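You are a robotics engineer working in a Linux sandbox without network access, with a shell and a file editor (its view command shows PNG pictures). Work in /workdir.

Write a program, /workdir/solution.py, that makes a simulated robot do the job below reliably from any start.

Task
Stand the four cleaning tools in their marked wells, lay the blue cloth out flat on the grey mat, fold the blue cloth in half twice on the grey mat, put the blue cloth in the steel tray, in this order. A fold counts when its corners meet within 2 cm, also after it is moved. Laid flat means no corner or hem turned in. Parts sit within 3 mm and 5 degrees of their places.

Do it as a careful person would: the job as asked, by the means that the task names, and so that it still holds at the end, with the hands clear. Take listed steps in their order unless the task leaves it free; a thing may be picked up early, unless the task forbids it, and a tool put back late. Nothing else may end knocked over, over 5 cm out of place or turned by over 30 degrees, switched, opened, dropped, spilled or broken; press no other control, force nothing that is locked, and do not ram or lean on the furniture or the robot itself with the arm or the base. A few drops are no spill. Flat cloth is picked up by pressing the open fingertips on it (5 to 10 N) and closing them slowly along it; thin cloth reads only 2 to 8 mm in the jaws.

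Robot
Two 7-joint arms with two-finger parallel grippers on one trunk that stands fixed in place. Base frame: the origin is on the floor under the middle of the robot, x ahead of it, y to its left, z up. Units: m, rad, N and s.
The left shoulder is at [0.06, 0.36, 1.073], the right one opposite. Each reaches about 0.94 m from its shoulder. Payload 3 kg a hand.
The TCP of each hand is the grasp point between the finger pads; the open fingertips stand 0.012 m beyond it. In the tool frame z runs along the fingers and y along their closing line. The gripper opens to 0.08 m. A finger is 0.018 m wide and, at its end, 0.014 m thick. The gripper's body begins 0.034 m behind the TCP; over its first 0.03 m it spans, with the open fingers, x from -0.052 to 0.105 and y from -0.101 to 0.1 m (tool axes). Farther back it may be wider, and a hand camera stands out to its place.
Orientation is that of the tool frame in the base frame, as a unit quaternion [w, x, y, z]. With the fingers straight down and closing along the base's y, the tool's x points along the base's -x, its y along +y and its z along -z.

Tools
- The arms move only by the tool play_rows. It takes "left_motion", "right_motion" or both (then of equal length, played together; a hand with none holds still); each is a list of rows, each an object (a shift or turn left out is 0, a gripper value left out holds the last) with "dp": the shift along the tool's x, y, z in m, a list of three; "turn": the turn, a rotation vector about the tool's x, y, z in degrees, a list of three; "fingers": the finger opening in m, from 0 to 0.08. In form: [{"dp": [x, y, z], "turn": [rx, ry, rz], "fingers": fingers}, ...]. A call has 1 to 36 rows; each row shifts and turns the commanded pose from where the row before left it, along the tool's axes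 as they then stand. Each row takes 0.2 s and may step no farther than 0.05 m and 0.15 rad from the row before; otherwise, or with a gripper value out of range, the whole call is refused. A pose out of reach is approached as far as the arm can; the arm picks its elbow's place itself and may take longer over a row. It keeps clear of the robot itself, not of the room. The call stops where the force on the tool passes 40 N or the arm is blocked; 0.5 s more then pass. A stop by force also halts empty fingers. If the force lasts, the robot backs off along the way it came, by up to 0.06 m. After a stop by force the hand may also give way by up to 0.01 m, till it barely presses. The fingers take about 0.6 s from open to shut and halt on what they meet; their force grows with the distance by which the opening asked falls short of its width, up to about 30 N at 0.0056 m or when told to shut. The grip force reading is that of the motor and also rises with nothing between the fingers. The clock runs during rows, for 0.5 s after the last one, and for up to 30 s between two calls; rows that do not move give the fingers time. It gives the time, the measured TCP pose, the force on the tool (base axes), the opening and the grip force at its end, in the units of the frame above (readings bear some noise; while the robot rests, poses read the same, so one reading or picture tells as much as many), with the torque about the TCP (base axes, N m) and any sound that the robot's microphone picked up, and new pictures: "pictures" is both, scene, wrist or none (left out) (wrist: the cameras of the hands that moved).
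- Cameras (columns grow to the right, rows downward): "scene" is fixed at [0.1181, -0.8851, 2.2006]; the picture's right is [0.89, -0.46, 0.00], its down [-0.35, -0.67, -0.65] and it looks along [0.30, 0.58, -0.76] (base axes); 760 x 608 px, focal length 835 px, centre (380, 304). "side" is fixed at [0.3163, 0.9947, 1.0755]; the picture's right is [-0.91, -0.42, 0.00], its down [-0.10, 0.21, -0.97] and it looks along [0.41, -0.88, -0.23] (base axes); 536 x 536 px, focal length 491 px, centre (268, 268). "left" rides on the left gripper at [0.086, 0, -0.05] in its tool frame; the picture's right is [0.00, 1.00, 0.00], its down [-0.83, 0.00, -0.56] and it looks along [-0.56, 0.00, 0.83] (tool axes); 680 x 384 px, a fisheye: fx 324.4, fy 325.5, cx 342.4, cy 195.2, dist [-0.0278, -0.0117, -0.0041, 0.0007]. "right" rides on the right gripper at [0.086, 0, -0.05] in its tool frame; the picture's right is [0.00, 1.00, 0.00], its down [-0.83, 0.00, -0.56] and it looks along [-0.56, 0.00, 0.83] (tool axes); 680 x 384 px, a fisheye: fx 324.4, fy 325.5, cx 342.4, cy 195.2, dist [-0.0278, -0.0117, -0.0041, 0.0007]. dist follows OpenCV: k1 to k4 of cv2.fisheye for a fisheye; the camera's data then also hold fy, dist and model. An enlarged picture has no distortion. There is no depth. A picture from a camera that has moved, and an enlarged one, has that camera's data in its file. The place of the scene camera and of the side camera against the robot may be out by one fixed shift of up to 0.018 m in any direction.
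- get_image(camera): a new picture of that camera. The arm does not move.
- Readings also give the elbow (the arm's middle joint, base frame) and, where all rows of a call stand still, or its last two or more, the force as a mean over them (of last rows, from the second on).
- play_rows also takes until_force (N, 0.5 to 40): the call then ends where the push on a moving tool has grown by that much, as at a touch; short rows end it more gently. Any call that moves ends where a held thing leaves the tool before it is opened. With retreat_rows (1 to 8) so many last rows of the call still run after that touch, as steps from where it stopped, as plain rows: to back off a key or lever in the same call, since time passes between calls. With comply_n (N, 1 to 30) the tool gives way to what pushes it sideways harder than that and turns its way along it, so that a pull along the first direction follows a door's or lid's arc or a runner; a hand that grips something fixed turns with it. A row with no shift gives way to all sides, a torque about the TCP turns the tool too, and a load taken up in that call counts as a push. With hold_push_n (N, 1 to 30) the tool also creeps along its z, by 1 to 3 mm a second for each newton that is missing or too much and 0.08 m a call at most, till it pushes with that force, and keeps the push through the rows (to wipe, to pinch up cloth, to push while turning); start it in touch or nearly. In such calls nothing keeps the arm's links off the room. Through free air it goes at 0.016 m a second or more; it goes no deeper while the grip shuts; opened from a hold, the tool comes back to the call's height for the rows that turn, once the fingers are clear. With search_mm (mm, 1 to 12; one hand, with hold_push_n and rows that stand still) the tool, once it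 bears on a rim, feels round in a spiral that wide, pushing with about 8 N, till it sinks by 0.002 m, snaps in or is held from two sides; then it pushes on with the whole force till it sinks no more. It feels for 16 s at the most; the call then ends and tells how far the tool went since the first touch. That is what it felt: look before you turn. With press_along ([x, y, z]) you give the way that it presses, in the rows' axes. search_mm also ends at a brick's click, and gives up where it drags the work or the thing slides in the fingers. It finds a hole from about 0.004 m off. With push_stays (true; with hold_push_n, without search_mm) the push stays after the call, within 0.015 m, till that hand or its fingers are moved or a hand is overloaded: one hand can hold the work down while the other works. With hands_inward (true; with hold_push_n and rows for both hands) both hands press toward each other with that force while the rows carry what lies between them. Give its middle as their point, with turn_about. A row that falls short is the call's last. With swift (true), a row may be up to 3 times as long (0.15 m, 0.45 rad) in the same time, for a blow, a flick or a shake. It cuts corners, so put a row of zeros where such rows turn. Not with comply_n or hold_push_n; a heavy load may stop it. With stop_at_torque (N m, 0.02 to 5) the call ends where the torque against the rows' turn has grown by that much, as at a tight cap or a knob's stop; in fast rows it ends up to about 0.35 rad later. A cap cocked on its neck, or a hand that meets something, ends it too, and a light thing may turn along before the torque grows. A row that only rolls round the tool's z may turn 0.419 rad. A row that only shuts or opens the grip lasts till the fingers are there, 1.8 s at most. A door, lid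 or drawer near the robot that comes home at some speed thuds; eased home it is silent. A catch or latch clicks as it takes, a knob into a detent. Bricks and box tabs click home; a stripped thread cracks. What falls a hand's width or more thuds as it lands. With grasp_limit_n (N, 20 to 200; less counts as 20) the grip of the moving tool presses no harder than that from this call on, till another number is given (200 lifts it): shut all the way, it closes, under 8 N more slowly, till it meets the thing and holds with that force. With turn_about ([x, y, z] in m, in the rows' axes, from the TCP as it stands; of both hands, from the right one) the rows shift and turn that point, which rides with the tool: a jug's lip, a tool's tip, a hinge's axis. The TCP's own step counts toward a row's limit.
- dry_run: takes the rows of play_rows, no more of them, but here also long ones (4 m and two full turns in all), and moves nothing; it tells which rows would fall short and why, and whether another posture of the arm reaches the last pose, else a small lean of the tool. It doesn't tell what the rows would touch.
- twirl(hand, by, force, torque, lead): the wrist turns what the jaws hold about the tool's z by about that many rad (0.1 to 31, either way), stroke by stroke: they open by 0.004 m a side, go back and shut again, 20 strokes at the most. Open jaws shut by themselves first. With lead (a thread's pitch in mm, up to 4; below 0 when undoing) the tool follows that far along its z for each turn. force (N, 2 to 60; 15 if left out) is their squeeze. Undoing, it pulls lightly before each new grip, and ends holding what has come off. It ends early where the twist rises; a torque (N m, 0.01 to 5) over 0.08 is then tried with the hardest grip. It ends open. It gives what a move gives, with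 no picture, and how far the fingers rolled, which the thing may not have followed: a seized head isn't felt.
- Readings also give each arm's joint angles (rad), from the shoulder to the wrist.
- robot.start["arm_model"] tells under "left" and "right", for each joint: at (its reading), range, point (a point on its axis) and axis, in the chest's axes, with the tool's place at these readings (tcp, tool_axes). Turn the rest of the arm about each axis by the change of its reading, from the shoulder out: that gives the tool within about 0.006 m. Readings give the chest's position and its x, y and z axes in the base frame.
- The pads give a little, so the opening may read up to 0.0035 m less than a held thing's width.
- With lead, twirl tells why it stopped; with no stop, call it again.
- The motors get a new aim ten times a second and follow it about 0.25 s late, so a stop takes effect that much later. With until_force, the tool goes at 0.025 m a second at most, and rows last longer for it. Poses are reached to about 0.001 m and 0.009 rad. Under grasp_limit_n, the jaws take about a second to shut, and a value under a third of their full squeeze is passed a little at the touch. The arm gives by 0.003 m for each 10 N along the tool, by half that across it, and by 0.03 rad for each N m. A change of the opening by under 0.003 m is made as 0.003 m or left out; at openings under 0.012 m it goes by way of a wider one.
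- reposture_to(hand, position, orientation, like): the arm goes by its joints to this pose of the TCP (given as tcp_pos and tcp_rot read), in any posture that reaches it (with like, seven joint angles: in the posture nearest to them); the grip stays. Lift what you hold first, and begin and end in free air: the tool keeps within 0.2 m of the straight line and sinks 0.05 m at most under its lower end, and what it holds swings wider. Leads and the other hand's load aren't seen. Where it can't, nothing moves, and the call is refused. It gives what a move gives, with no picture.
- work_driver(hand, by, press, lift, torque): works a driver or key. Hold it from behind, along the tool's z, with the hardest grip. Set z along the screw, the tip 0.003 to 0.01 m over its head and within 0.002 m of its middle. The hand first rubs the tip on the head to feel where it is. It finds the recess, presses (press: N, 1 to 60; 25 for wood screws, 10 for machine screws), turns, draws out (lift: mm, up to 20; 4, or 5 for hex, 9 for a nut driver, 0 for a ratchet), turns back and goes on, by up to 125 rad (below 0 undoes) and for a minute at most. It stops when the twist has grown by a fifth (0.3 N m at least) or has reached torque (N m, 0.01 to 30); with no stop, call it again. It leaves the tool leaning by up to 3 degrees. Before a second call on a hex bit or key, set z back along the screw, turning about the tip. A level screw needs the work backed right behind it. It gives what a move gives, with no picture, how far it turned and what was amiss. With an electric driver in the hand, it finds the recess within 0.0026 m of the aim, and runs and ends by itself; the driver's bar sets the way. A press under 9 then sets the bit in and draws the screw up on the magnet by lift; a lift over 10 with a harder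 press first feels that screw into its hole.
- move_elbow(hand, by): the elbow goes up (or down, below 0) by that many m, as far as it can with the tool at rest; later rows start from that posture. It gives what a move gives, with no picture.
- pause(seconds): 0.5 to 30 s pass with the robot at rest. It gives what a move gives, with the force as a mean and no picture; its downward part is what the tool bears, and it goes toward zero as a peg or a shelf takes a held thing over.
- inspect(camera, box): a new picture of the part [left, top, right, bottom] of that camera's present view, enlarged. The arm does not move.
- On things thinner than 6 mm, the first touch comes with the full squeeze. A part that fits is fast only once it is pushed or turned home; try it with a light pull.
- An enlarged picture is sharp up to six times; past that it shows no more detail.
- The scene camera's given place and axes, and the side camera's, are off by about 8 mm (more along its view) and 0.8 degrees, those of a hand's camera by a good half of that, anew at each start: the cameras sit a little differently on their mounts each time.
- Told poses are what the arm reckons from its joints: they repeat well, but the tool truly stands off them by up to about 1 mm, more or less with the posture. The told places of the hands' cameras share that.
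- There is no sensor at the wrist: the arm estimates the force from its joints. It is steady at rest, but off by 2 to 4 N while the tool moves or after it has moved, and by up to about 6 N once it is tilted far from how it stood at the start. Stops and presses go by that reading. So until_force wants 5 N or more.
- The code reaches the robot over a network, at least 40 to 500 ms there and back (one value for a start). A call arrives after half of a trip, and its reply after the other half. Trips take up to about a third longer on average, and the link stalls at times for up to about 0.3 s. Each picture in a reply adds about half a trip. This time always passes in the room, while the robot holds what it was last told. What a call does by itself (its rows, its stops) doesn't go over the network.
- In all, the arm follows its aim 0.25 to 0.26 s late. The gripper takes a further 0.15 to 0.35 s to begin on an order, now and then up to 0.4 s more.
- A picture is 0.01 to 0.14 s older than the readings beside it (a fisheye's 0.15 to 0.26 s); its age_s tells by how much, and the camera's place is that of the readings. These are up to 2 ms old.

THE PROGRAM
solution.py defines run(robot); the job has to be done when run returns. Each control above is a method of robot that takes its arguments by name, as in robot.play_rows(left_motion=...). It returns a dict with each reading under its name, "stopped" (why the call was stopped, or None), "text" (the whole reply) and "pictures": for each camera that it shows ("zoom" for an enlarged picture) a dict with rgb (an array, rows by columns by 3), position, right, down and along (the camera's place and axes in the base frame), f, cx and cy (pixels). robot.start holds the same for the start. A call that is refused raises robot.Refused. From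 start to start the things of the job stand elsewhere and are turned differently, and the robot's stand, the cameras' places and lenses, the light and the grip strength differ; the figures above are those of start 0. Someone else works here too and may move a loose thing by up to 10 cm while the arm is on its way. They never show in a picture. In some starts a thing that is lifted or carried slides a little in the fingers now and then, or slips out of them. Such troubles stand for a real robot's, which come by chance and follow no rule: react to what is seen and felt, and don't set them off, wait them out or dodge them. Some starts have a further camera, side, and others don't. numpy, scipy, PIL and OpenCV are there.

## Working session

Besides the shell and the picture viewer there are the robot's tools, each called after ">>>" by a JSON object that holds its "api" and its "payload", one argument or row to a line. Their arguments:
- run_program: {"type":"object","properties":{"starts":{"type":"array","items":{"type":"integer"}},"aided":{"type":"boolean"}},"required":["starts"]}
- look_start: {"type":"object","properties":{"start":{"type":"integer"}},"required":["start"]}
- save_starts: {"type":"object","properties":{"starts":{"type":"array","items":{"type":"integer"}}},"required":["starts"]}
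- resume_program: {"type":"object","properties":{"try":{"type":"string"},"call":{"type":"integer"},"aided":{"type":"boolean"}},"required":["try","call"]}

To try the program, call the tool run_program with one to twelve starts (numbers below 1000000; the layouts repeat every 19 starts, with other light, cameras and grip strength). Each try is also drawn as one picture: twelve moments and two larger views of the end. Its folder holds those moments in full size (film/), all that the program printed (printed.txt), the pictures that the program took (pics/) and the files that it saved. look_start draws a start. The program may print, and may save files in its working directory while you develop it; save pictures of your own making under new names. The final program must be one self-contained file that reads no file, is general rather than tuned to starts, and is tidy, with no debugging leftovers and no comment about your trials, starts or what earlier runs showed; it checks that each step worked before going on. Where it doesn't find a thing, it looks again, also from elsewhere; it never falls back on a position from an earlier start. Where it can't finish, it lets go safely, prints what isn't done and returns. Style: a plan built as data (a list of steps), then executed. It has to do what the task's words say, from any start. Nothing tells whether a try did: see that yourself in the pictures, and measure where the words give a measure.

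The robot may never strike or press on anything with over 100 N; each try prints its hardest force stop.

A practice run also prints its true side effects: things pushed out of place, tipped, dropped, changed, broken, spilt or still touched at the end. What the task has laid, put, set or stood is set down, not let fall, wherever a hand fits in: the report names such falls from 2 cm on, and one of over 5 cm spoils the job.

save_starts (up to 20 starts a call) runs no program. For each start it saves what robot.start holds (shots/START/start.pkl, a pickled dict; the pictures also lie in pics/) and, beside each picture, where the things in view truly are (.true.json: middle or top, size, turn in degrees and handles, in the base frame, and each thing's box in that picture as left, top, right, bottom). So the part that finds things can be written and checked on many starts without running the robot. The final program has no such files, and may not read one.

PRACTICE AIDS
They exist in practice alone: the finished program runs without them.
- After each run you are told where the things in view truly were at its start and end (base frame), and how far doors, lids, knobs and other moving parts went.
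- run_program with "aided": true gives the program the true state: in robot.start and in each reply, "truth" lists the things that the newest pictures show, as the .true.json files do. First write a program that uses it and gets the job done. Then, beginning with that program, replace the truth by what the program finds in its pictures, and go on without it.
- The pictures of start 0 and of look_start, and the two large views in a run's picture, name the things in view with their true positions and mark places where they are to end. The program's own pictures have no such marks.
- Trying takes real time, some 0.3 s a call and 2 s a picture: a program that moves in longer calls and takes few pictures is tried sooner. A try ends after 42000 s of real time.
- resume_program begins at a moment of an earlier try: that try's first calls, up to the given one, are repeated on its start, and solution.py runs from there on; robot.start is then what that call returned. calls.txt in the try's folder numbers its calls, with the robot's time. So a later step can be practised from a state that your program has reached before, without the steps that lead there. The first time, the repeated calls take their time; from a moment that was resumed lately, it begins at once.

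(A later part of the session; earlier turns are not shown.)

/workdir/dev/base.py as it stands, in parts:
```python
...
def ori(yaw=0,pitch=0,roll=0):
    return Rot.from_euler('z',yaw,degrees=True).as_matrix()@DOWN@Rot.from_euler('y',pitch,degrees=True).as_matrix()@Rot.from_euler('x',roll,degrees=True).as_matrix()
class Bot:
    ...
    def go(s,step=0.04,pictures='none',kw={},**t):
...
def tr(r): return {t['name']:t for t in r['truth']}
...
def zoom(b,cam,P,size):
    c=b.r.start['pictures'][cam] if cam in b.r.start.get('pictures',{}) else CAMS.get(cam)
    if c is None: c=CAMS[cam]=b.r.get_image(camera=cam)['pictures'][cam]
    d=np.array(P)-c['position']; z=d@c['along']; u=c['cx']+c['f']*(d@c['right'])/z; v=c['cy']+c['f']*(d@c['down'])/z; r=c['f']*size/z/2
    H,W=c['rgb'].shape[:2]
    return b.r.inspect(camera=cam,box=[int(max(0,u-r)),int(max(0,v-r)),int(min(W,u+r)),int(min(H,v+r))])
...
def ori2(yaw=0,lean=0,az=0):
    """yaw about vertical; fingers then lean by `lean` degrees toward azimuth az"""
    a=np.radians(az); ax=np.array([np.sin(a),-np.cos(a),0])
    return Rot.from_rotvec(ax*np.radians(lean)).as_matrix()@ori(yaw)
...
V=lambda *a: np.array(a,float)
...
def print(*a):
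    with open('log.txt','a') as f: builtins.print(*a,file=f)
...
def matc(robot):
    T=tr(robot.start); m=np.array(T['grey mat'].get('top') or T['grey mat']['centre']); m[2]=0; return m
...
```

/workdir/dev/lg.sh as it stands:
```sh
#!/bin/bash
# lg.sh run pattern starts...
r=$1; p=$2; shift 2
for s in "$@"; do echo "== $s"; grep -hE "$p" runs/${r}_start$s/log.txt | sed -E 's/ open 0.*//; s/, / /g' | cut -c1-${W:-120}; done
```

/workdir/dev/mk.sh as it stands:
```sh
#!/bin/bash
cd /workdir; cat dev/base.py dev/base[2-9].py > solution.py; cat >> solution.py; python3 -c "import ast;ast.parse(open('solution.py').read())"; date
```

>>> {"api": "run_program", "payload": {
  "starts": [0,1,2,3,4,5,6,7,8,9,11,14],
  "aided": true
}}

```text
start 0: the program ran to its end; ended at 153 s after 61 calls; force stops 0; side effects: none; picture: runs/027_start0/film.png
truly, at the start (base frame, m): dust blower middle [0.562, 0.526, 0.797], turned 94.0 degrees; dropper bottle middle [0.863, 0.533, 0.785], turned 16.0 degrees; swab tube middle [0.635, 0.5, 0.789], turned -106.0 degrees; lens brush middle [0.76, 0.489, 0.791], turned -67.0 degrees; blue cloth middle [0.635, -0.203, 0.746], its own corners [[0.568, -0.313, 0.741], [0.723, -0.351, 0.741], [0.626, -0.121, 0.749], [0.561, -0.05, 0.741]], 51% lying open; grey mat top [0.718, 0.165, 0.742], turned -90.0 degrees; steel tray top [0.863, -0.16, 0.744], turned -90.0 degrees
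truly, at the end (base frame, m): dust blower middle [0.562, 0.526, 0.797], turned 94.0 degrees; dropper bottle middle [0.863, 0.533, 0.785], turned 16.0 degrees; swab tube middle [0.635, 0.5, 0.789], turned -106.0 degrees; lens brush middle [0.76, 0.489, 0.791], turned -67.0 degrees; blue cloth middle [0.848, -0.18, 0.749], its own corners [[0.804, -0.213, 0.745], [0.794, -0.226, 0.744], [0.79, -0.23, 0.745], [0.789, -0.233, 0.763]], 26% lying open; grey mat top [0.718, 0.165, 0.742], turned -90.0 degrees; steel tray top [0.863, -0.16, 0.744], turned -90.0 degrees; steel tray middle [0.863, -0.16, 0.752], turned -90.0 degrees; thumb nut middle [0.718, 0.698, 0.746], turned 90.0 degrees

start 1: the program ran to its end; ended at 145 s after 60 calls; force stops 1, the hardest at 42 N; side effects: none; picture: runs/027_start1/film.png
truly, at the start (base frame, m): dust blower middle [0.792, 0.562, 0.797], turned 124.0 degrees; dropper bottle middle [0.695, 0.59, 0.785], turned -121.0 degrees; swab tube middle [0.73, 0.542, 0.789], turned -91.0 degrees; lens brush middle [0.694, 0.522, 0.791], turned -84.0 degrees; blue cloth middle [0.565, -0.153, 0.746], its own corners [[0.492, -0.26, 0.741], [0.644, -0.306, 0.741], [0.561, -0.072, 0.749], [0.501, 0.004, 0.741]], 51% lying open; grey mat top [0.668, 0.215, 0.742], turned -90.0 degrees; steel tray top [0.813, -0.11, 0.744], turned -90.0 degrees; steel tray middle [0.813, -0.11, 0.752], turned -90.0 degrees
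truly, at the end (base frame, m): dust blower middle [0.792, 0.562, 0.797], turned 124.0 degrees; dropper bottle middle [0.695, 0.59, 0.785], turned -121.0 degrees; swab tube middle [0.73, 0.542, 0.789], turned -91.0 degrees; lens brush middle [0.694, 0.522, 0.791], turned -84.0 degrees; blue cloth middle [0.773, -0.147, 0.757], its own corners [[0.787, -0.127, 0.745], [0.786, -0.148, 0.744], [0.773, -0.136, 0.745], [0.714, -0.212, 0.777]], 22% lying open; grey mat top [0.668, 0.215, 0.742], turned -90.0 degrees; steel tray top [0.813, -0.11, 0.744], turned -90.0 degrees; steel tray middle [0.813, -0.11, 0.752], turned -90.0 degrees; thumb nut middle [0.668, 0.748, 0.746], turned 90.0 degrees

start 2: the program ran to its end; ended at 158 s after 62 calls; force stops 0; side effects: none; picture: runs/027_start2/film.png
truly, at the start (base frame, m): dust blower middle [0.591, 0.404, 0.797], turned 59.0 degrees; dropper bottle middle [0.826, 0.402, 0.785], turned -64.0 degrees; swab tube middle [0.75, 0.365, 0.789], turned -91.0 degrees; lens brush middle [0.688, 0.413, 0.791], turned -91.0 degrees; blue cloth middle [0.591, -0.299, 0.746], its own corners [[0.503, -0.394, 0.741], [0.647, -0.462, 0.741], [0.598, -0.218, 0.75], [0.55, -0.134, 0.741]], 50% lying open; grey mat top [0.718, 0.065, 0.742], turned -90.0 degrees; steel tray top [0.863, -0.26, 0.744], turned -90.0 degrees
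truly, at the end (base frame, m): dust blower middle [0.591, 0.404, 0.797], turned 59.0 degrees; dropper bottle middle [0.826, 0.402, 0.785], turned -64.0 degrees; swab tube middle [0.75, 0.365, 0.789], turned -91.0 degrees; lens brush middle [0.688, 0.413, 0.791], turned -91.0 degrees; blue cloth middle [0.844, -0.282, 0.747], its own corners [[0.779, -0.344, 0.745], [0.779, -0.342, 0.746], [0.773, -0.344, 0.746], [0.784, -0.342, 0.748]], 27% lying open; grey mat top [0.718, 0.065, 0.742], turned -90.0 degrees; steel tray top [0.86, -0.263, 0.744], turned -90.0 degrees; steel tray middle [0.86, -0.263, 0.752], turned -90.0 degrees; thumb nut middle [0.718, 0.598, 0.746], turned 90.0 degrees

start 3: the program ran to its end; ended at 144 s after 62 calls; force stops 0; side effects: none; picture: runs/027_start3/film.png
truly, at the start (base frame, m): dust blower middle [0.575, 0.518, 0.797], turned 129.0 degrees; dropper bottle middle [0.842, 0.517, 0.785], turned 152.0 degrees; swab tube middle [0.763, 0.512, 0.789], turned -84.0 degrees; lens brush middle [0.635, 0.493, 0.791], turned -96.0 degrees; blue cloth middle [0.601, -0.191, 0.746], its own corners [[0.514, -0.286, 0.741], [0.659, -0.353, 0.741], [0.609, -0.109, 0.749], [0.559, -0.026, 0.741]], 51% lying open; grey mat top [0.718, 0.165, 0.742], turned -90.0 degrees; steel tray top [0.863, -0.16, 0.744], turned -90.0 degrees; steel tray middle [0.863, -0.16, 0.752], turned -90.0 degrees
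truly, at the end (base frame, m): dust blower middle [0.575, 0.518, 0.797], turned 129.0 degrees; dropper bottle middle [0.842, 0.517, 0.785], turned 152.0 degrees; swab tube middle [0.763, 0.512, 0.789], turned -84.0 degrees; lens brush middle [0.635, 0.493, 0.791], turned -96.0 degrees; blue cloth middle [0.853, -0.179, 0.752], its own corners [[0.82, -0.212, 0.747], [0.815, -0.22, 0.745], [0.796, -0.225, 0.745], [0.796, -0.234, 0.765]], 24% lying open; grey mat top [0.718, 0.165, 0.742], turned -90.0 degrees; steel tray top [0.863, -0.161, 0.744], turned -90.0 degrees; steel tray middle [0.863, -0.161, 0.752], turned -90.0 degrees; thumb nut middle [0.718, 0.698, 0.746], turned 90.0 degrees

start 4: the program ran to its end; ended at 141 s after 60 calls; force stops 0; side effects: none; picture: runs/027_start4/film.png
truly, at the start (base frame, m): dust blower middle [0.569, 0.405, 0.797], turned 84.0 degrees; dropper bottle middle [0.563, 0.329, 0.785], turned 33.0 degrees; swab tube middle [0.782, 0.365, 0.789], turned -86.0 degrees; lens brush middle [0.655, 0.413, 0.791], turned -71.0 degrees; blue cloth middle [0.621, -0.301, 0.746], its own corners [[0.561, -0.415, 0.741], [0.718, -0.443, 0.741], [0.607, -0.22, 0.749], [0.539, -0.152, 0.741]], 51% lying open; grey mat top [0.718, 0.065, 0.742], turned -90.0 degrees; steel tray top [0.863, -0.26, 0.744], turned -90.0 degrees; thumb nut middle [0.718, 0.598, 0.746], turned 90.0 degrees; thumb nut middle [0.788, 0.598, 0.746], turned 90.0 degrees
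truly, at the end (base frame, m): dust blower middle [0.569, 0.405, 0.797], turned 84.0 degrees; dropper bottle middle [0.563, 0.329, 0.785], turned 33.0 degrees; swab tube middle [0.782, 0.365, 0.789], turned -86.0 degrees; lens brush middle [0.655, 0.413, 0.791], turned -71.0 degrees; blue cloth middle [0.837, -0.29, 0.755], its own corners [[0.865, -0.267, 0.745], [0.862, -0.274, 0.744], [0.844, -0.276, 0.745], [0.834, -0.294, 0.744]], 20% lying open; grey mat top [0.718, 0.065, 0.742], turned -90.0 degrees; steel tray top [0.863, -0.26, 0.744], turned -90.0 degrees; steel tray middle [0.863, -0.26, 0.752], turned -90.0 degrees; thumb nut middle [0.718, 0.598, 0.746], turned 90.0 degrees

start 5: the program ran to its end; ended at 147 s after 61 calls; force stops 0; side effects: none; picture: runs/027_start5/film.png
truly, at the start (base frame, m): dust blower middle [0.397, 0.436, 0.797], turned -87.0 degrees; dropper bottle middle [0.774, 0.473, 0.785], turned 68.0 degrees; swab tube middle [0.562, 0.49, 0.789], turned -58.0 degrees; lens brush middle [0.464, 0.42, 0.791], turned -97.0 degrees; blue cloth middle [0.434, -0.216, 0.746], its own corners [[0.363, -0.328, 0.741], [0.521, -0.365, 0.741], [0.426, -0.135, 0.749], [0.362, -0.062, 0.741]], 51% lying open; grey mat top [0.568, 0.115, 0.742], turned -90.0 degrees; steel tray top [0.713, -0.21, 0.744], turned -90.0 degrees; steel tray middle [0.713, -0.21, 0.752], turned -90.0 degrees
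truly, at the end (base frame, m): dust blower middle [0.397, 0.436, 0.797], turned -87.0 degrees; dropper bottle middle [0.774, 0.473, 0.785], turned 68.0 degrees; swab tube middle [0.562, 0.49, 0.789], turned -58.0 degrees; lens brush middle [0.464, 0.42, 0.791], turned -97.0 degrees; blue cloth middle [0.698, -0.191, 0.748], its own corners [[0.636, -0.127, 0.748], [0.634, -0.127, 0.747], [0.628, -0.128, 0.746], [0.637, -0.129, 0.745]], 26% lying open; grey mat top [0.568, 0.115, 0.742], turned -90.0 degrees; steel tray top [0.713, -0.21, 0.744], turned -90.0 degrees; steel tray middle [0.713, -0.21, 0.752], turned -90.0 degrees; thumb nut middle [0.568, 0.648, 0.746], turned 90.0 degrees

start 6: the program ran to its end; ended at 157 s after 61 calls; force stops 0; side effects: none; picture: runs/027_start6/film.png
truly, at the start (base frame, m): dust blower middle [0.578, 0.46, 0.797], turned 70.0 degrees; dropper bottle middle [0.649, 0.495, 0.785], turned -121.0 degrees; swab tube middle [0.854, 0.47, 0.789], turned -86.0 degrees; lens brush middle [0.752, 0.453, 0.791], turned -117.0 degrees; blue cloth middle [0.628, -0.226, 0.746], its own corners [[0.56, -0.337, 0.741], [0.715, -0.374, 0.741], [0.619, -0.145, 0.749], [0.555, -0.073, 0.741]], 52% lying open; grey mat top [0.768, 0.115, 0.742], turned -90.0 degrees; steel tray top [0.913, -0.21, 0.744], turned -90.0 degrees; steel tray middle [0.913, -0.21, 0.752], turned -90.0 degrees
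truly, at the end (base frame, m): dust blower middle [0.578, 0.46, 0.797], turned 70.0 degrees; dropper bottle middle [0.649, 0.495, 0.785], turned -121.0 degrees; swab tube middle [0.854, 0.47, 0.789], turned -86.0 degrees; lens brush middle [0.752, 0.453, 0.791], turned -117.0 degrees; blue cloth middle [0.896, -0.231, 0.753], its own corners [[0.87, -0.229, 0.745], [0.874, -0.239, 0.744], [0.857, -0.252, 0.745], [0.852, -0.265, 0.745]], 23% lying open; grey mat top [0.768, 0.115, 0.742], turned -90.0 degrees; steel tray top [0.913, -0.21, 0.744], turned -90.0 degrees; steel tray middle [0.913, -0.21, 0.752], turned -90.0 degrees; thumb nut middle [0.768, 0.648, 0.746], turned 90.0 degrees

start 7: the program ran to its end; ended at 145 s after 60 calls; force stops 0; side effects: none; picture: runs/027_start7/film.png
truly, at the start (base frame, m): dust blower middle [0.524, 0.376, 0.797], turned -86.0 degrees; dropper bottle middle [0.614, 0.437, 0.785], turned 36.0 degrees; swab tube middle [0.744, 0.397, 0.789], turned -72.0 degrees; lens brush middle [0.681, 0.405, 0.791], turned -58.0 degrees; blue cloth middle [0.537, -0.288, 0.746], its own corners [[0.483, -0.405, 0.741], [0.641, -0.425, 0.741], [0.52, -0.208, 0.749], [0.447, -0.144, 0.741]], 51% lying open; grey mat top [0.618, 0.065, 0.742], turned -90.0 degrees; steel tray top [0.763, -0.26, 0.744], turned -90.0 degrees; steel tray middle [0.763, -0.26, 0.752], turned -90.0 degrees
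truly, at the end (base frame, m): dust blower middle [0.524, 0.376, 0.797], turned -86.0 degrees; dropper bottle middle [0.614, 0.437, 0.785], turned 36.0 degrees; swab tube middle [0.744, 0.397, 0.789], turned -72.0 degrees; lens brush middle [0.681, 0.405, 0.791], turned -58.0 degrees; blue cloth middle [0.746, -0.237, 0.753], its own corners [[0.749, -0.238, 0.757], [0.738, -0.216, 0.768], [0.68, -0.179, 0.752], [0.681, -0.176, 0.753]], 24% lying open; grey mat top [0.618, 0.065, 0.742], turned -90.0 degrees; steel tray top [0.763, -0.26, 0.744], turned -90.0 degrees; steel tray middle [0.763, -0.26, 0.752], turned -90.0 degrees; thumb nut middle [0.618, 0.598, 0.746], turned 90.0 degrees

start 8: the program ran to its end; ended at 140 s after 60 calls; force stops 0; side effects: none; picture: runs/027_start8/film.png
truly, at the start (base frame, m): dust blower middle [0.487, 0.431, 0.797], turned 128.0 degrees; dropper bottle middle [0.734, 0.407, 0.785], turned 43.0 degrees; swab tube middle [0.601, 0.435, 0.789], turned -103.0 degrees; lens brush middle [0.631, 0.381, 0.791], turned -92.0 degrees; blue cloth middle [0.497, -0.282, 0.746], its own corners [[0.449, -0.404, 0.741], [0.609, -0.413, 0.741], [0.475, -0.204, 0.749], [0.398, -0.144, 0.741]], 51% lying open; grey mat top [0.618, 0.065, 0.742], turned -90.0 degrees; steel tray top [0.763, -0.26, 0.744], turned -90.0 degrees; thumb nut middle [0.618, 0.598, 0.746], turned 90.0 degrees; steel tray middle [0.763, -0.26, 0.752], turned -90.0 degrees; thumb nut middle [0.688, 0.598, 0.746], turned 90.0 degrees; thumb nut middle [0.758, 0.598, 0.746], turned 90.0 degrees
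truly, at the end (base frame, m): dust blower middle [0.487, 0.431, 0.797], turned 128.0 degrees; dropper bottle middle [0.734, 0.407, 0.785], turned 43.0 degrees; swab tube middle [0.601, 0.435, 0.789], turned -103.0 degrees; lens brush middle [0.631, 0.381, 0.791], turned -92.0 degrees; blue cloth middle [0.75, -0.279, 0.747], its own corners [[0.683, -0.346, 0.746], [0.682, -0.343, 0.746], [0.68, -0.337, 0.747], [0.69, -0.335, 0.749]], 26% lying open; grey mat top [0.618, 0.065, 0.742], turned -90.0 degrees; steel tray top [0.763, -0.26, 0.744], turned -90.0 degrees; steel tray middle [0.763, -0.26, 0.752], turned -90.0 degrees; thumb nut middle [0.618, 0.598, 0.746], turned 90.0 degrees

start 9: the program ran to its end; ended at 143 s after 60 calls; force stops 0; side effects: none; picture: runs/027_start9/film.png
truly, at the start (base frame, m): dust blower middle [0.561, 0.563, 0.797], turned -99.0 degrees; dropper bottle middle [0.784, 0.497, 0.785], turned -113.0 degrees; swab tube middle [0.84, 0.432, 0.789], turned -56.0 degrees; lens brush middle [0.601, 0.491, 0.791], turned -64.0 degrees; blue cloth middle [0.548, -0.184, 0.746], its own corners [[0.459, -0.277, 0.741], [0.601, -0.348, 0.741], [0.558, -0.103, 0.749], [0.511, -0.019, 0.741]], 51% lying open; grey mat top [0.668, 0.165, 0.742], turned -90.0 degrees; steel tray top [0.813, -0.16, 0.744], turned -90.0 degrees; steel tray middle [0.813, -0.16, 0.752], turned -90.0 degrees; thumb nut middle [0.668, 0.698, 0.746], turned 90.0 degrees
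truly, at the end (base frame, m): dust blower middle [0.561, 0.563, 0.797], turned -99.0 degrees; dropper bottle middle [0.784, 0.497, 0.785], turned -113.0 degrees; swab tube middle [0.84, 0.432, 0.789], turned -56.0 degrees; lens brush middle [0.601, 0.491, 0.791], turned -64.0 degrees; blue cloth middle [0.795, -0.182, 0.75], its own corners [[0.778, -0.191, 0.745], [0.777, -0.191, 0.745], [0.763, -0.2, 0.744], [0.751, -0.218, 0.751]], 24% lying open; grey mat top [0.668, 0.165, 0.742], turned -90.0 degrees; steel tray top [0.813, -0.16, 0.744], turned -90.0 degrees; steel tray middle [0.813, -0.16, 0.752], turned -90.0 degrees; thumb nut middle [0.668, 0.698, 0.746], turned 90.0 degrees

start 11: the program ran to its end; ended at 136 s after 61 calls; force stops 0; side effects: none; picture: runs/027_start11/film.png
truly, at the start (base frame, m): dust blower middle [0.499, 0.408, 0.797], turned 115.0 degrees; dropper bottle middle [0.567, 0.418, 0.785], turned 75.0 degrees; swab tube middle [0.844, 0.401, 0.789], turned -60.0 degrees; lens brush middle [0.719, 0.486, 0.791], turned -106.0 degrees; blue cloth middle [0.551, -0.213, 0.746], its own corners [[0.476, -0.318, 0.741], [0.627, -0.367, 0.741], [0.552, -0.127, 0.746], [0.489, -0.054, 0.743]], 51% lying open; grey mat top [0.668, 0.115, 0.742], turned -90.0 degrees; steel tray top [0.813, -0.21, 0.744], turned -90.0 degrees; steel tray middle [0.813, -0.21, 0.752], turned -90.0 degrees; thumb nut middle [0.668, 0.648, 0.746], turned 90.0 degrees; thumb nut middle [0.738, 0.648, 0.746], turned 90.0 degrees
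truly, at the end (base frame, m): dust blower middle [0.499, 0.408, 0.797], turned 115.0 degrees; dropper bottle middle [0.567, 0.418, 0.785], turned 75.0 degrees; swab tube middle [0.844, 0.401, 0.789], turned -60.0 degrees; lens brush middle [0.719, 0.486, 0.791], turned -106.0 degrees; blue cloth middle [0.791, -0.235, 0.751], its own corners [[0.75, -0.267, 0.745], [0.749, -0.279, 0.758], [0.734, -0.283, 0.745], [0.782, -0.238, 0.763]], 25% lying open; grey mat top [0.668, 0.115, 0.742], turned -90.0 degrees; steel tray top [0.813, -0.21, 0.744], turned -90.0 degrees; steel tray middle [0.813, -0.21, 0.752], turned -90.0 degrees; thumb nut middle [0.668, 0.648, 0.746], turned 90.0 degrees

start 14: the program ran to its end; ended at 152 s after 61 calls; force stops 0; side effects: none; picture: runs/027_start14/film.png
truly, at the start (base frame, m): dust blower middle [0.789, 0.495, 0.797], turned -8.0 degrees; dropper bottle middle [0.702, 0.55, 0.785], turned 155.0 degrees; swab tube middle [0.646, 0.509, 0.789], turned -107.0 degrees; lens brush middle [0.524, 0.487, 0.791], turned -70.0 degrees; blue cloth middle [0.539, -0.182, 0.746], its own corners [[0.468, -0.293, 0.741], [0.624, -0.333, 0.741], [0.533, -0.1, 0.749], [0.469, -0.028, 0.741]], 51% lying open; grey mat top [0.618, 0.165, 0.742], turned -90.0 degrees; steel tray top [0.763, -0.16, 0.744], turned -90.0 degrees; thumb nut middle [0.618, 0.698, 0.746], turned 90.0 degrees; thumb nut middle [0.688, 0.698, 0.746], turned 90.0 degrees; steel tray middle [0.763, -0.16, 0.752], turned -90.0 degrees; thumb nut middle [0.758, 0.698, 0.746], turned 90.0 degrees
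truly, at the end (base frame, m): dust blower middle [0.789, 0.495, 0.797], turned -8.0 degrees; dropper bottle middle [0.702, 0.55, 0.785], turned 155.0 degrees; swab tube middle [0.646, 0.509, 0.789], turned -107.0 degrees; lens brush middle [0.524, 0.487, 0.791], turned -70.0 degrees; blue cloth middle [0.739, -0.131, 0.752], its own corners [[0.764, -0.148, 0.758], [0.758, -0.147, 0.772], [0.734, -0.139, 0.78], [0.726, -0.126, 0.777]], 22% lying open; grey mat top [0.618, 0.165, 0.742], turned -90.0 degrees; steel tray top [0.763, -0.16, 0.744], turned -90.0 degrees; steel tray middle [0.763, -0.16, 0.752], turned -90.0 degrees; thumb nut middle [0.618, 0.698, 0.746], turned 90.0 degrees
```

```bash
cd /workdir; cat > dev/dr2.py <<'EOF'
import re,sys,glob,numpy as np
tags=sys.argv[2].split(',')
for d in sorted(glob.glob(f'/workdir/runs/{sys.argv[1]}_start*'),key=lambda s:int(s.split('start')[-1])):
    out=[d.split('start')[-1]]
    for l in open(d+'/log.txt').read().split('\n'):
        if l.startswith('var'): out.append(l[4:].replace(' ',''))
        if l.startswith('CRASH'): out.append(l)
        m=re.match(r'REL (\w+) u (\[.*?\]) v (\[.*?\]) z (\[.*?\]) max (\d+)',l)
        if m and m[1] in tags: out.append(f"{m[1]} {m[5]}")
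        if m and m[1]+'*' in tags: out.append(f"{m[1]} {m[5]} {m[2]}{m[3]}{m[4]}".replace(',',''))
        m=re.search(r'clamp: .* o([\d.]+) ',l)
        if m: out.append('o'+m[1])
    print(' | '.join(out))
EOF
python3 dev/dr2.py 027 'FOLD2,slid,at*,clamp,hang,in*,TRAY'; python3 - <<'EOF'
import glob,cv2,numpy as np
rows=[]
for s in (0,1,2,4,5,8):
    fs=sorted(glob.glob(f'/workdir/runs/027_start{s}/pics/*zoom.png'))[-5:]; r=sorted(glob.glob(f'/workdir/runs/027_start{s}/pics/*right.png'))
    ims=[cv2.resize(cv2.imread(f),(200,200),interpolation=cv2.INTER_AREA) for f in fs]+[cv2.resize(cv2.imread(f)[:,100:580],(250,200),interpolation=cv2.INTER_AREA) for f in r[-2:]]
    rows.append(np.hstack(ims))
cv2.imwrite('/tmp/a.png',np.vstack(rows))
EOF
```

```text
0 | (0.022,0.045,70,0) | FOLD2 12 | slid 16 | at 37 [4 4 -3 -2][32 28 31 3][-30 -29 -32 -8] | o0.0047 | clamp 37 | hang 36 | in 36 [-46 -46 -51 -61][-50 -50 -45 -61][14 16 14 45] | TRAY 31
1 | (0.03,0.055,70,0) | FOLD2 110 | slid 103 | at 88 [2 5 -7 14][17 15 14 -19][-52 -49 -65 14] | o0.0161 | clamp 68 | hang 76 | in 71 [-29 -25 -34 -37][-19 -36 -26 -57][2 1 1 61] | TRAY 117
2 | (0.016,0.04,70,0) | FOLD2 12 | slid 13 | at 13 [2 2 -3 -1][5 1 -5 0][-12 -12 -15 -3] | o0.0036 | clamp 13 | hang 12 | in 12 [-54 -54 -58 -53][-57 -57 -55 -57][40 44 51 47] | TRAY 11
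3 | (0.022,0.045,55,0) | FOLD2 12 | slid 18 | at 34 [5 3 -3 -1][19 19 19 4][-31 -34 -32 -4] | o0.0043 | clamp 44 | hang 44 | in 45 [-43 -42 -48 -54][-50 -54 -46 -62][2 3 10 44] | TRAY 37
4 | (0.04,0.065,70,0) | FOLD2 11 | slid 16 | at 11 [4 1 -4 2][38 33 32 32][-60 -60 -60 -51] | o0.0081 | clamp 8 | hang 30 | in 34 [-5 -3 -20 -29][-10 -14 -17 -34][2 1 1 1] | TRAY 41
5 | (0.022,0.045,70,1) | FOLD2 12 | slid 14 | at 14 [3 2 -4 -1][-1 -1 -3 6][-12 -11 -9 0] | o0.0046 | clamp 9 | hang 11 | in 10 [-48 -50 -57 -52][55 55 55 56][52 53 53 44] | TRAY 9
6 | (0.03,0.055,70,0) | FOLD2 10 | slid 19 | at 20 [2 2 -3 0][39 37 37 33][-47 -47 -45 -28] | o0.0044 | clamp 17 | hang 26 | in 25 [-45 -39 -53 -41][-25 -29 -41 -44][1 1 5 17] | TRAY 40
7 | (0.03,0.055,70,1) | FOLD2 15 | slid 25 | at 40 [4 3 -2 -1][40 39 38 8][-44 -43 -41 -20] | o0.0039 | clamp 39 | hang 55 | in 47 [-29 -25 -39 -40][20 33 41 34][7 18 12 51] | TRAY 92
8 | (0.022,0.045,70,0) | FOLD2 12 | slid 15 | at 15 [4 1 -5 -2][-1 -3 -2 5][-13 -13 -12 -1] | o0.0042 | clamp 10 | hang 10 | in 10 [-52 -55 -55 -49][-59 -57 -50 -53][50 51 53 48] | TRAY 13
9 | (0.03,0.055,55,0) | FOLD2 13 | slid 21 | at 19 [5 2 -4 -2][30 29 29 25][-42 -45 -42 -27] | o0.0073 | clamp 16 | hang 24 | in 20 [-35 -36 -44 -43][-34 -33 -40 -42][2 1 11 17] | TRAY 39
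11 | (0.022,0.05,80,0) | FOLD2 88 | slid 85 | at 68 [5 2 0 -2][24 22 24 50][-30 -26 -28 32] | o0.0036 | clamp 37 | hang 38 | in 33 [-45 -47 -49 -28][-51 -50 -49 -26][14 17 21 10] | TRAY 68
14 | (0.04,0.065,70,1) | FOLD2 12 | slid 16 | at 12 [4 2 -3 2][40 36 35 35][-57 -58 -57 -46] | o0.0047 | clamp 10 | hang 22 | in 20 [-1 -2 -17 -18][16 12 13 24][12 13 16 14] | TRAY 48
```

View /tmp/a.png

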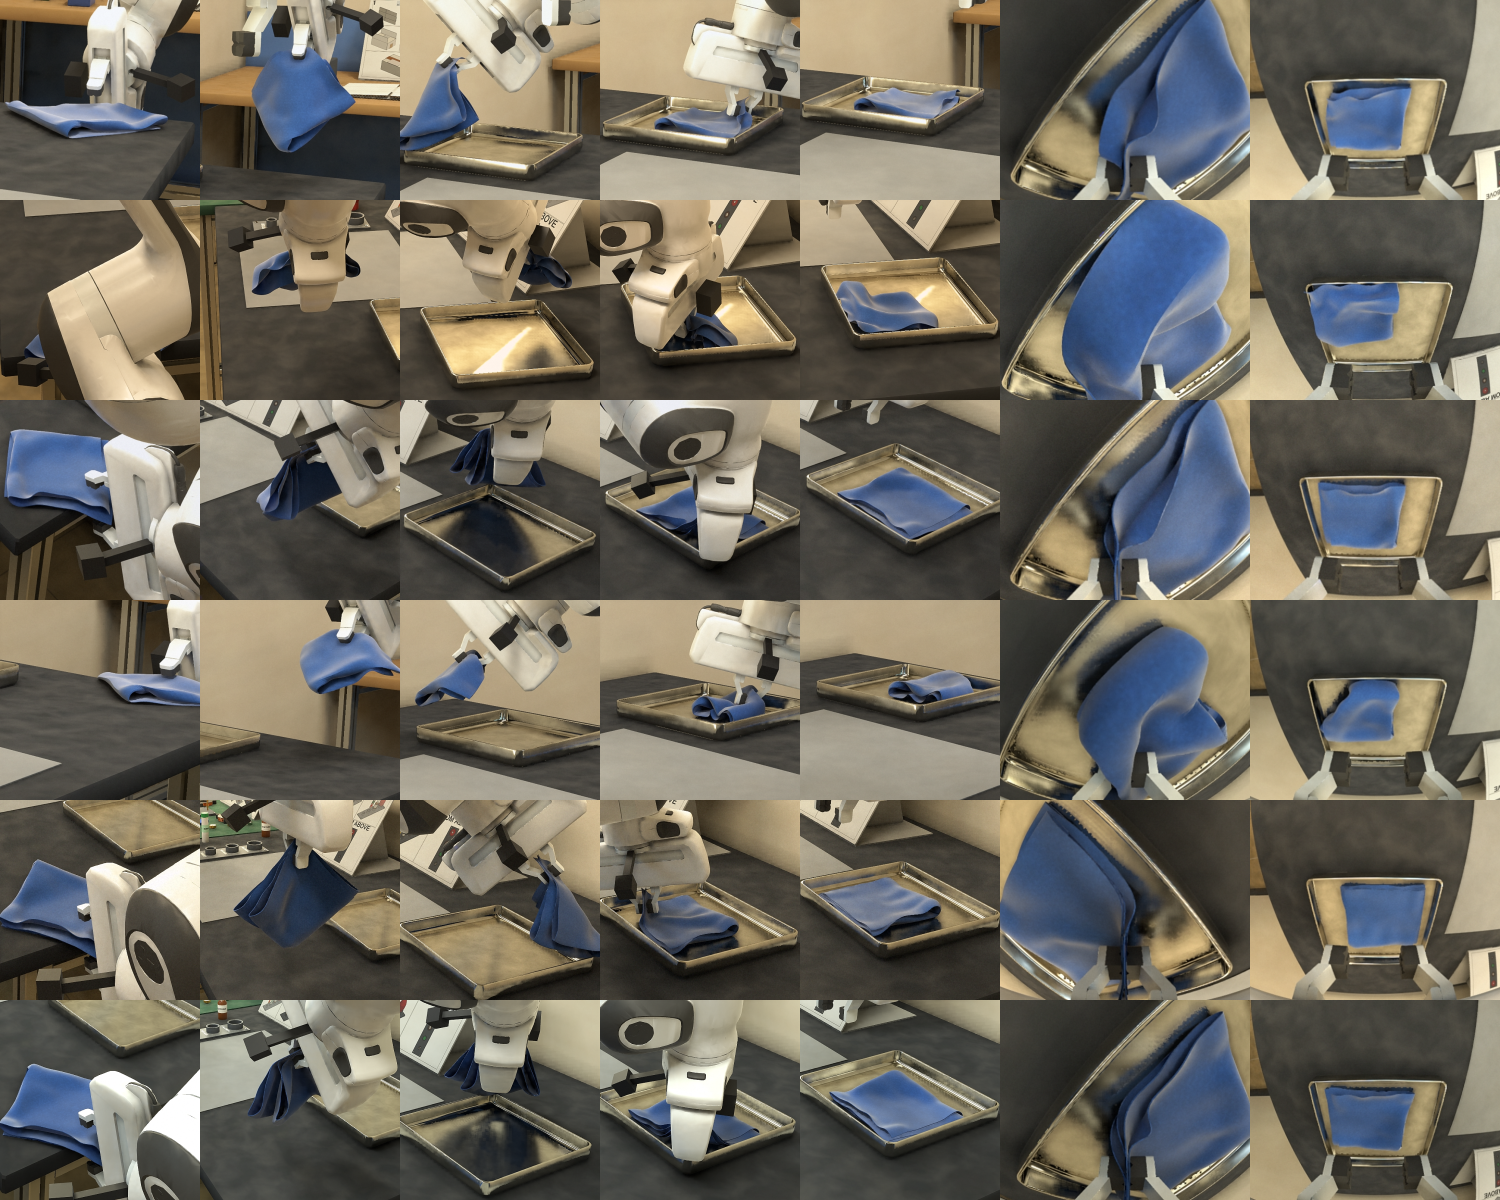

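```bash
cd /workdir; W=150 dev/lg.sh 027 'REL (ironed|FOLD1|closed|top|down|FOLD2|slid)|scoop|stop' 1 11 8 | sed -E 's/\[[0-9]+s t=[0-9.]+\]//'; python3 dev/dr2.py 025 'FOLD2' | cut -d'|' -f1,3 | tr '\n' ' '; python3 dev/dr2.py 027 'slid*' | cut -c1-110
```

```text
== 1
REL ironed u [-173 92 112 -161] v [-159 -175 99 107] z [0 0 0 0] max 384
REL FOLD1 u [69 71 73 61] v [-143 -141 135 131] z [4 5 12 14] max 278
 scoop: l p[0.5674 0.2833 0.7547] F[0.0 2.6 8.3] o0.0067 g5.5
REL closed u [0 2 -6 -15] v [2 4 275 269] z [5 5 10 14] max 273
REL top u [0 1 -21 -25] v [2 5 178 181] z [5 6 74 76] max 194
REL down u [0 2 3 -28] v [-6 -3 47 80] z [4 6 16 8] max 90
REL FOLD2 u [1 2 4 -58] v [-6 -3 -26 65] z [1 2 1 6] max 110
REL slid u [2 5 -9 8] v [16 16 7 96] z [-33 -30 -44 4] max 103
   stop: l p[0.4694 0.4655 1.0201] F[1.3 0.0 1.0] o0.0398 g0.0 r p[0.5651 -0.3305 0.7407] F[3.7 -9.4 1.3] o0.0161 g2.0 STOP stopped in r
     ['stops so far: 1 the hardest at 42 N' 'stopped in row 1 (right hand): the force on the tool passed its limit at 42 N (the readings are from afte
 clamp: r p[0.5651 -0.3305 0.7407] F[3.7 -9.4 1.3] o0.0161 g2.0 STOP stopped in row 1 (right hand): the force on the tool passed its lim
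     ['stops so far: 1 the hardest at 42 N' 'stopped in row 1 (right hand): the force on the tool passed its limit at 42 N (the readings are from afte
     ['stops so far: 1 the hardest at 42 N']
     ['stops so far: 1 the hardest at 42 N']
     ['stops so far: 1 the hardest at 42 N']
== 11
REL ironed u [-180 92 95 -165] v [-154 -155 120 117] z [0 0 0 0] max 388
REL FOLD1 u [71 70 75 64] v [-142 -140 136 133] z [0 1 7 5] max 278
 scoop: l p[0.569 0.1848 0.7561] F[1.4 1.5 8.7] o0.0031 g8.0
REL closed u [2 0 -22 -34] v [5 6 265 268] z [0 1 38 10] max 266
REL top u [2 0 -45 -57] v [4 6 177 150] z [0 1 103 60] max 207
REL down u [1 -1 -29 -55] v [-1 1 69 64] z [0 1 46 5] max 89
REL FOLD2 u [1 -1 4 -56] v [-1 1 -7 57] z [0 1 5 15] max 88
REL slid u [1 0 -1 -3] v [9 9 0 66] z [-24 -19 -22 31] max 85
== 8
REL ironed u [-158 110 109 -161] v [-154 -157 118 115] z [0 0 0 0] max 384
REL FOLD1 u [71 71 76 71] v [-137 -140 136 137] z [4 5 6 5] max 277
 scoop: l p[0.5233 0.1362 0.7555] F[-0.5 2.9 9.5] o0.0072 g6.8
REL closed u [0 0 -6 -16] v [2 0 261 263] z [4 5 30 24] max 265
REL top u [1 0 -4 -13] v [3 -1 158 157] z [4 5 106 105] max 189
REL down u [0 1 -4 -16] v [1 -2 51 52] z [2 3 38 43] max 69
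REL FOLD2 u [0 1 -4 -10] v [2 -2 -5 3] z [1 2 1 6] max 12
REL slid u [2 -1 -7 -4] v [6 4 5 12] z [-13 -13 -12 -1] max 15
0 | FOLD2 12 1 | FOLD2 11 2 | FOLD2 12 3 | FOLD2 12 4 | FOLD2 12 5 | FOLD2 11 6 | FOLD2 12 7 | FOLD2 12 8 | FOLD2 11 9 | FOLD2 12 11 | FOLD2 81 14 | FOLD2 10 0 | (0.022,0.045,70,0) | slid 16 [0 1 -6 -5][11 6 -1 8][-22 -17 -19 -7] | o0.0047
1 | (0.03,0.055,70,0) | slid 103 [2 5 -9 8][16 16 7 96][-33 -30 -44 4] | o0.0161
2 | (0.016,0.04,70,0) | slid 13 [2 2 -3 -1][7 3 -3 2][-12 -12 -15 -3] | o0.0036
3 | (0.022,0.045,55,0) | slid 18 [1 -1 -7 -4][7 2 -1 7][-17 -19 -13 -2] | o0.0043
4 | (0.04,0.065,70,0) | slid 16 [2 0 -5 -1][28 26 19 22][-48 -47 -44 -33] | o0.0081
5 | (0.022,0.045,70,1) | slid 14 [2 1 -4 -1][6 6 4 13][-12 -11 -9 0] | o0.0046
6 | (0.03,0.055,70,0) | slid 19 [0 0 -4 -2][17 14 10 13][-34 -33 -29 -16] | o0.0044
7 | (0.03,0.055,70,1) | slid 25 [3 3 -2 -1][15 13 11 14][-33 -31 -27 -8] | o0.0039
8 | (0.022,0.045,70,0) | slid 15 [2 -1 -7 -4][6 4 5 12][-13 -13 -12 -1] | o0.0042
9 | (0.03,0.055,55,0) | slid 21 [1 -2 -8 -5][18 15 9 14][-32 -35 -26 -14] | o0.0073
11 | (0.022,0.05,80,0) | slid 85 [1 0 -1 -3][9 9 0 66][-24 -19 -22 31] | o0.0036
14 | (0.04,0.065,70,1) | slid 16 [3 2 -3 1][26 23 19 21][-42 -44 -40 -28] | o0.0047
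```

```bash
cd /workdir; cat > dev/f2.py <<'EOF'
import re,sys,glob,numpy as np
rows=[]
for run in sys.argv[1:]:
  for d in sorted(glob.glob(f'/workdir/runs/{run}_start*'),key=lambda s:int(s.split('start')[-1])):
    R={}; o=None
    for l in open(d+'/log.txt').read().split('\n'):
        m=re.match(r'REL (\w+) u (\[.*?\]) v (\[.*?\]) z (\[.*?\]) max (\d+)',l)
        if m: R[m[1]]=(np.array(eval(m[2])),np.array(eval(m[3])),np.array(eval(m[4])),int(m[5]))
        m=re.search(r'scoop: l p\[.*?, .*?, (.*?)\].* o([\d.]+) ',l)
        if m: o=(m[1],m[2])
    if 'FOLD2' in R:
        a,f,c=R['ironed'],R['FOLD1'],R['closed']
        rows.append((int(d.split('start')[-1]),f"{d.split('/')[-1][:3]} s{d.split('start')[-1]:2} flat u{a[0].tolist()} F1 du{f[0][2]-f[0][3]:3} dv{f[1][2]-f[1][3]:3} z{f[2].tolist()} | closed u{c[0][2:].tolist()} z{c[2][2:].tolist()} {o[0]} {o[1]} | {R['FOLD2'][3]}".replace(',','')))
for r in sorted(rows): print(r[1])
EOF
python3 dev/f2.py 023 024 025 027
```

```text
023 s0  flat u[-171 90 112 -159] F1 du  5 dv  0 z[0 3 5 4] | closed u[-8 -16] z[18 19] 0.7556 0.0035 | 14
024 s0  flat u[-158 109 112 -160] F1 du  6 dv  0 z[4 5 5 4] | closed u[-6 -16] z[22 22] 0.7554 0.0035 | 14
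025 s0  flat u[-160 107 110 -162] F1 du  6 dv -1 z[3 4 5 4] | closed u[-9 -17] z[31 22] 0.7554 0.0035 | 12
027 s0  flat u[-170 92 112 -159] F1 du  5 dv  1 z[0 4 4 3] | closed u[-8 -17] z[28 23] 0.7556 0.0047 | 12
023 s1  flat u[-160 107 110 -160] F1 du  6 dv -1 z[3 4 5 5] | closed u[-6 -16] z[28 23] 0.7547 0.0069 | 12
024 s1  flat u[-182 85 111 -161] F1 du  2 dv  0 z[1 3 6 5] | closed u[-8 -13] z[26 23] 0.7545 0.0067 | 14
025 s1  flat u[-156 110 113 -158] F1 du  7 dv -2 z[4 5 6 5] | closed u[-5 -16] z[24 24] 0.7547 0.0044 | 11
027 s1  flat u[-173 92 112 -161] F1 du 12 dv  4 z[4 5 12 14] | closed u[-6 -15] z[10 14] 0.7547 0.0067 | 110
023 s2  flat u[-160 107 110 -161] F1 du  5 dv  0 z[4 5 5 4] | closed u[-8 -16] z[24 20] 0.7555 0.0035 | 12
024 s2  flat u[-160 107 111 -159] F1 du  6 dv  1 z[3 4 4 3] | closed u[-8 -16] z[29 22] 0.7555 0.0035 | 15
025 s2  flat u[-162 105 112 -159] F1 du  5 dv  0 z[4 5 6 4] | closed u[-8 -15] z[26 23] 0.7555 0.0035 | 12
027 s2  flat u[-178 84 113 -158] F1 du  6 dv -1 z[2 3 5 4] | closed u[-7 -17] z[23 21] 0.7558 0.0034 | 12
023 s3  flat u[-178 89 112 -159] F1 du  4 dv  1 z[0 0 7 5] | closed u[-9 -16] z[29 23] 0.7554 0.0059 | 12
024 s3  flat u[-178 89 112 -159] F1 du  6 dv  0 z[0 0 6 4] | closed u[-7 -16] z[33 23] 0.7554 0.0073 | 12
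025 s3  flat u[-184 85 111 -159] F1 du  5 dv  2 z[0 1 4 3] | closed u[-8 -15] z[20 19] 0.7557 0.0053 | 12
027 s3  flat u[-178 86 115 -156] F1 du  5 dv  1 z[0 0 5 4] | closed u[-9 -16] z[21 20] 0.7554 0.0033 | 12
023 s4  flat u[-158 109 111 -159] F1 du  5 dv -1 z[4 5 6 5] | closed u[-6 -15] z[27 24] 0.7553 0.0066 | 12
024 s4  flat u[-158 109 110 -161] F1 du  5 dv -1 z[4 5 6 5] | closed u[-6 -15] z[21 20] 0.7554 0.0042 | 8
025 s4  flat u[-162 105 110 -161] F1 du  4 dv  0 z[3 4 4 3] | closed u[-10 -18] z[24 22] 0.7555 0.0042 | 12
027 s4  flat u[-159 108 110 -160] F1 du  4 dv  1 z[0 2 4 3] | closed u[-8 -16] z[22 22] 0.7554 0.0066 | 11
023 s5  flat u[-159 109 110 -161] F1 du  6 dv  1 z[3 4 6 4] | closed u[-10 -17] z[26 22] 0.7552 0.004 | 12
024 s5  flat u[-160 108 106 -164] F1 du  4 dv  0 z[4 4 6 4] | closed u[-8 -16] z[30 23] 0.7552 0.0076 | 10
025 s5  flat u[-161 107 111 -160] F1 du  5 dv  0 z[3 4 6 5] | closed u[-8 -17] z[32 24] 0.7553 0.0063 | 11
027 s5  flat u[-161 107 110 -160] F1 du  5 dv  1 z[3 4 6 5] | closed u[-7 -16] z[35 24] 0.7552 0.0073 | 12
023 s6  flat u[-160 107 109 -163] F1 du  4 dv  0 z[3 4 6 4] | closed u[-8 -16] z[29 22] 0.7558 0.0037 | 14
024 s6  flat u[-158 97 109 -162] F1 du  5 dv 26 z[-1 0 0 3] | closed u[-28 -6] z[1 7] 0.7564 0.0017 | 183
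025 s6  flat u[-159 108 108 -163] F1 du  4 dv  1 z[0 3 5 3] | closed u[-7 -15] z[22 21] 0.7559 0.0037 | 12
027 s6  flat u[-162 102 113 -158] F1 du  4 dv  0 z[0 2 4 3] | closed u[-8 -17] z[23 21] 0.7559 0.0037 | 10
023 s7  flat u[-168 92 111 -160] F1 du  4 dv  1 z[0 7 6 4] | closed u[-12 -19] z[30 22] 0.7557 0.0033 | 10
024 s7  flat u[-172 92 110 -160] F1 du  5 dv  1 z[0 6 6 4] | closed u[-12 -17] z[39 24] 0.7557 0.0078 | 10
025 s7  flat u[-172 91 113 -159] F1 du  4 dv  1 z[2 3 6 5] | closed u[-9 -17] z[32 25] 0.7557 0.006 | 12
027 s7  flat u[-173 91 113 -158] F1 du  4 dv  3 z[1 2 7 5] | closed u[-9 -20] z[34 18] 0.7557 0.0042 | 15
023 s8  flat u[-173 78 113 -159] F1 du  4 dv  3 z[-1 2 3 2] | closed u[-28 -39] z[2 13] 0.7554 0.0063 | 20
024 s8  flat u[-158 111 109 -161] F1 du  5 dv -2 z[3 4 6 5] | closed u[-6 -15] z[32 25] 0.7555 0.0078 | 10
025 s8  flat u[-160 107 111 -159] F1 du  6 dv  0 z[4 4 5 4] | closed u[-11 -18] z[29 21] 0.7557 0.0057 | 11
027 s8  flat u[-158 110 109 -161] F1 du  5 dv -1 z[4 5 6 5] | closed u[-6 -16] z[30 24] 0.7555 0.0072 | 12
023 s9  flat u[-170 90 113 -159] F1 du  3 dv  3 z[8 7 6 4] | closed u[-8 -14] z[21 19] 0.7557 0.0038 | 13
024 s9  flat u[-158 108 110 -161] F1 du  4 dv -1 z[3 4 7 6] | closed u[-7 -15] z[25 22] 0.7559 0.0038 | 11
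025 s9  flat u[-158 109 109 -162] F1 du  4 dv  0 z[0 3 4 4] | closed u[-9 -17] z[23 22] 0.7557 0.0038 | 12
027 s9  flat u[-174 93 112 -160] F1 du  6 dv  0 z[0 0 4 4] | closed u[-6 -16] z[22 23] 0.7559 0.0063 | 13
023 s11 flat u[-159 109 113 -159] F1 du  6 dv  0 z[1 1 5 5] | closed u[-7 -16] z[22 22] 0.7559 0.0034 | 13
024 s11 flat u[-160 110 110 -157] F1 du  9 dv  1 z[0 1 5 1] | closed u[-6 -12] z[18 10] 0.756 0.0045 | 14
025 s11 flat u[-160 108 95 -171] F1 du  6 dv  3 z[4 5 5 3] | closed u[-21 -27] z[27 11] 0.7561 0.0028 | 81
027 s11 flat u[-180 92 95 -165] F1 du 11 dv  3 z[0 1 7 5] | closed u[-22 -34] z[38 10] 0.7561 0.0031 | 88
023 s14 flat u[-158 109 111 -159] F1 du  5 dv  1 z[3 5 5 4] | closed u[-7 -16] z[20 20] 0.7557 0.0032 | 12
024 s14 flat u[-159 108 110 -160] F1 du  5 dv  0 z[2 3 4 3] | closed u[-8 -16] z[21 20] 0.7557 0.0034 | 12
025 s14 flat u[-160 107 111 -160] F1 du  5 dv  0 z[4 5 6 4] | closed u[-7 -15] z[29 22] 0.756 0.0032 | 10
027 s14 flat u[-158 110 108 -162] F1 du  4 dv  1 z[3 4 4 3] | closed u[-8 -16] z[24 22] 0.7557 0.005 | 12
```

```bash
cd /workdir; dev/mk.sh <<'EOF'
@guard
def run(robot):
    b=Bot(robot); m=matc(robot); T=tr(robot.start); print(robot.start['truth'])
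    b.go(right=(V(0.4,-0.35,1.1),ori(0)))
    b.go(left=(V(0.5,0.15,1.15),ori(0)),pictures='wrist')
    robot.get_image(camera='right')
    for y,dz in((0,0.3),(-90,0.3),(-180,0.3),(90,0.3),(0,0.2)):
        R=ori(y); b.go(left=(m+V(-0.05,0.05,0.74+dz),R),pictures='wrist')
    b.go(left=(m+V(-0.1,0.1,1.0),ori(90)))
    r=b.go(left=(m+V(0,0.2,0.9),ori(90)),pictures='wrist'); robot.inspect(camera='left',box=[170,0,510,250])
    r=b.go(left=(m+V(0,0.15,0.84),ori2(90,30,90)),pictures='wrist'); robot.inspect(camera='left',box=[170,0,510,250])
    for n in('dust blower','dropper bottle','swab tube','lens brush'):
        zoom(b,'side',V(*T[n]['centre']),0.16)
EOF
```

```text
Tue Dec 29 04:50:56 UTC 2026
```

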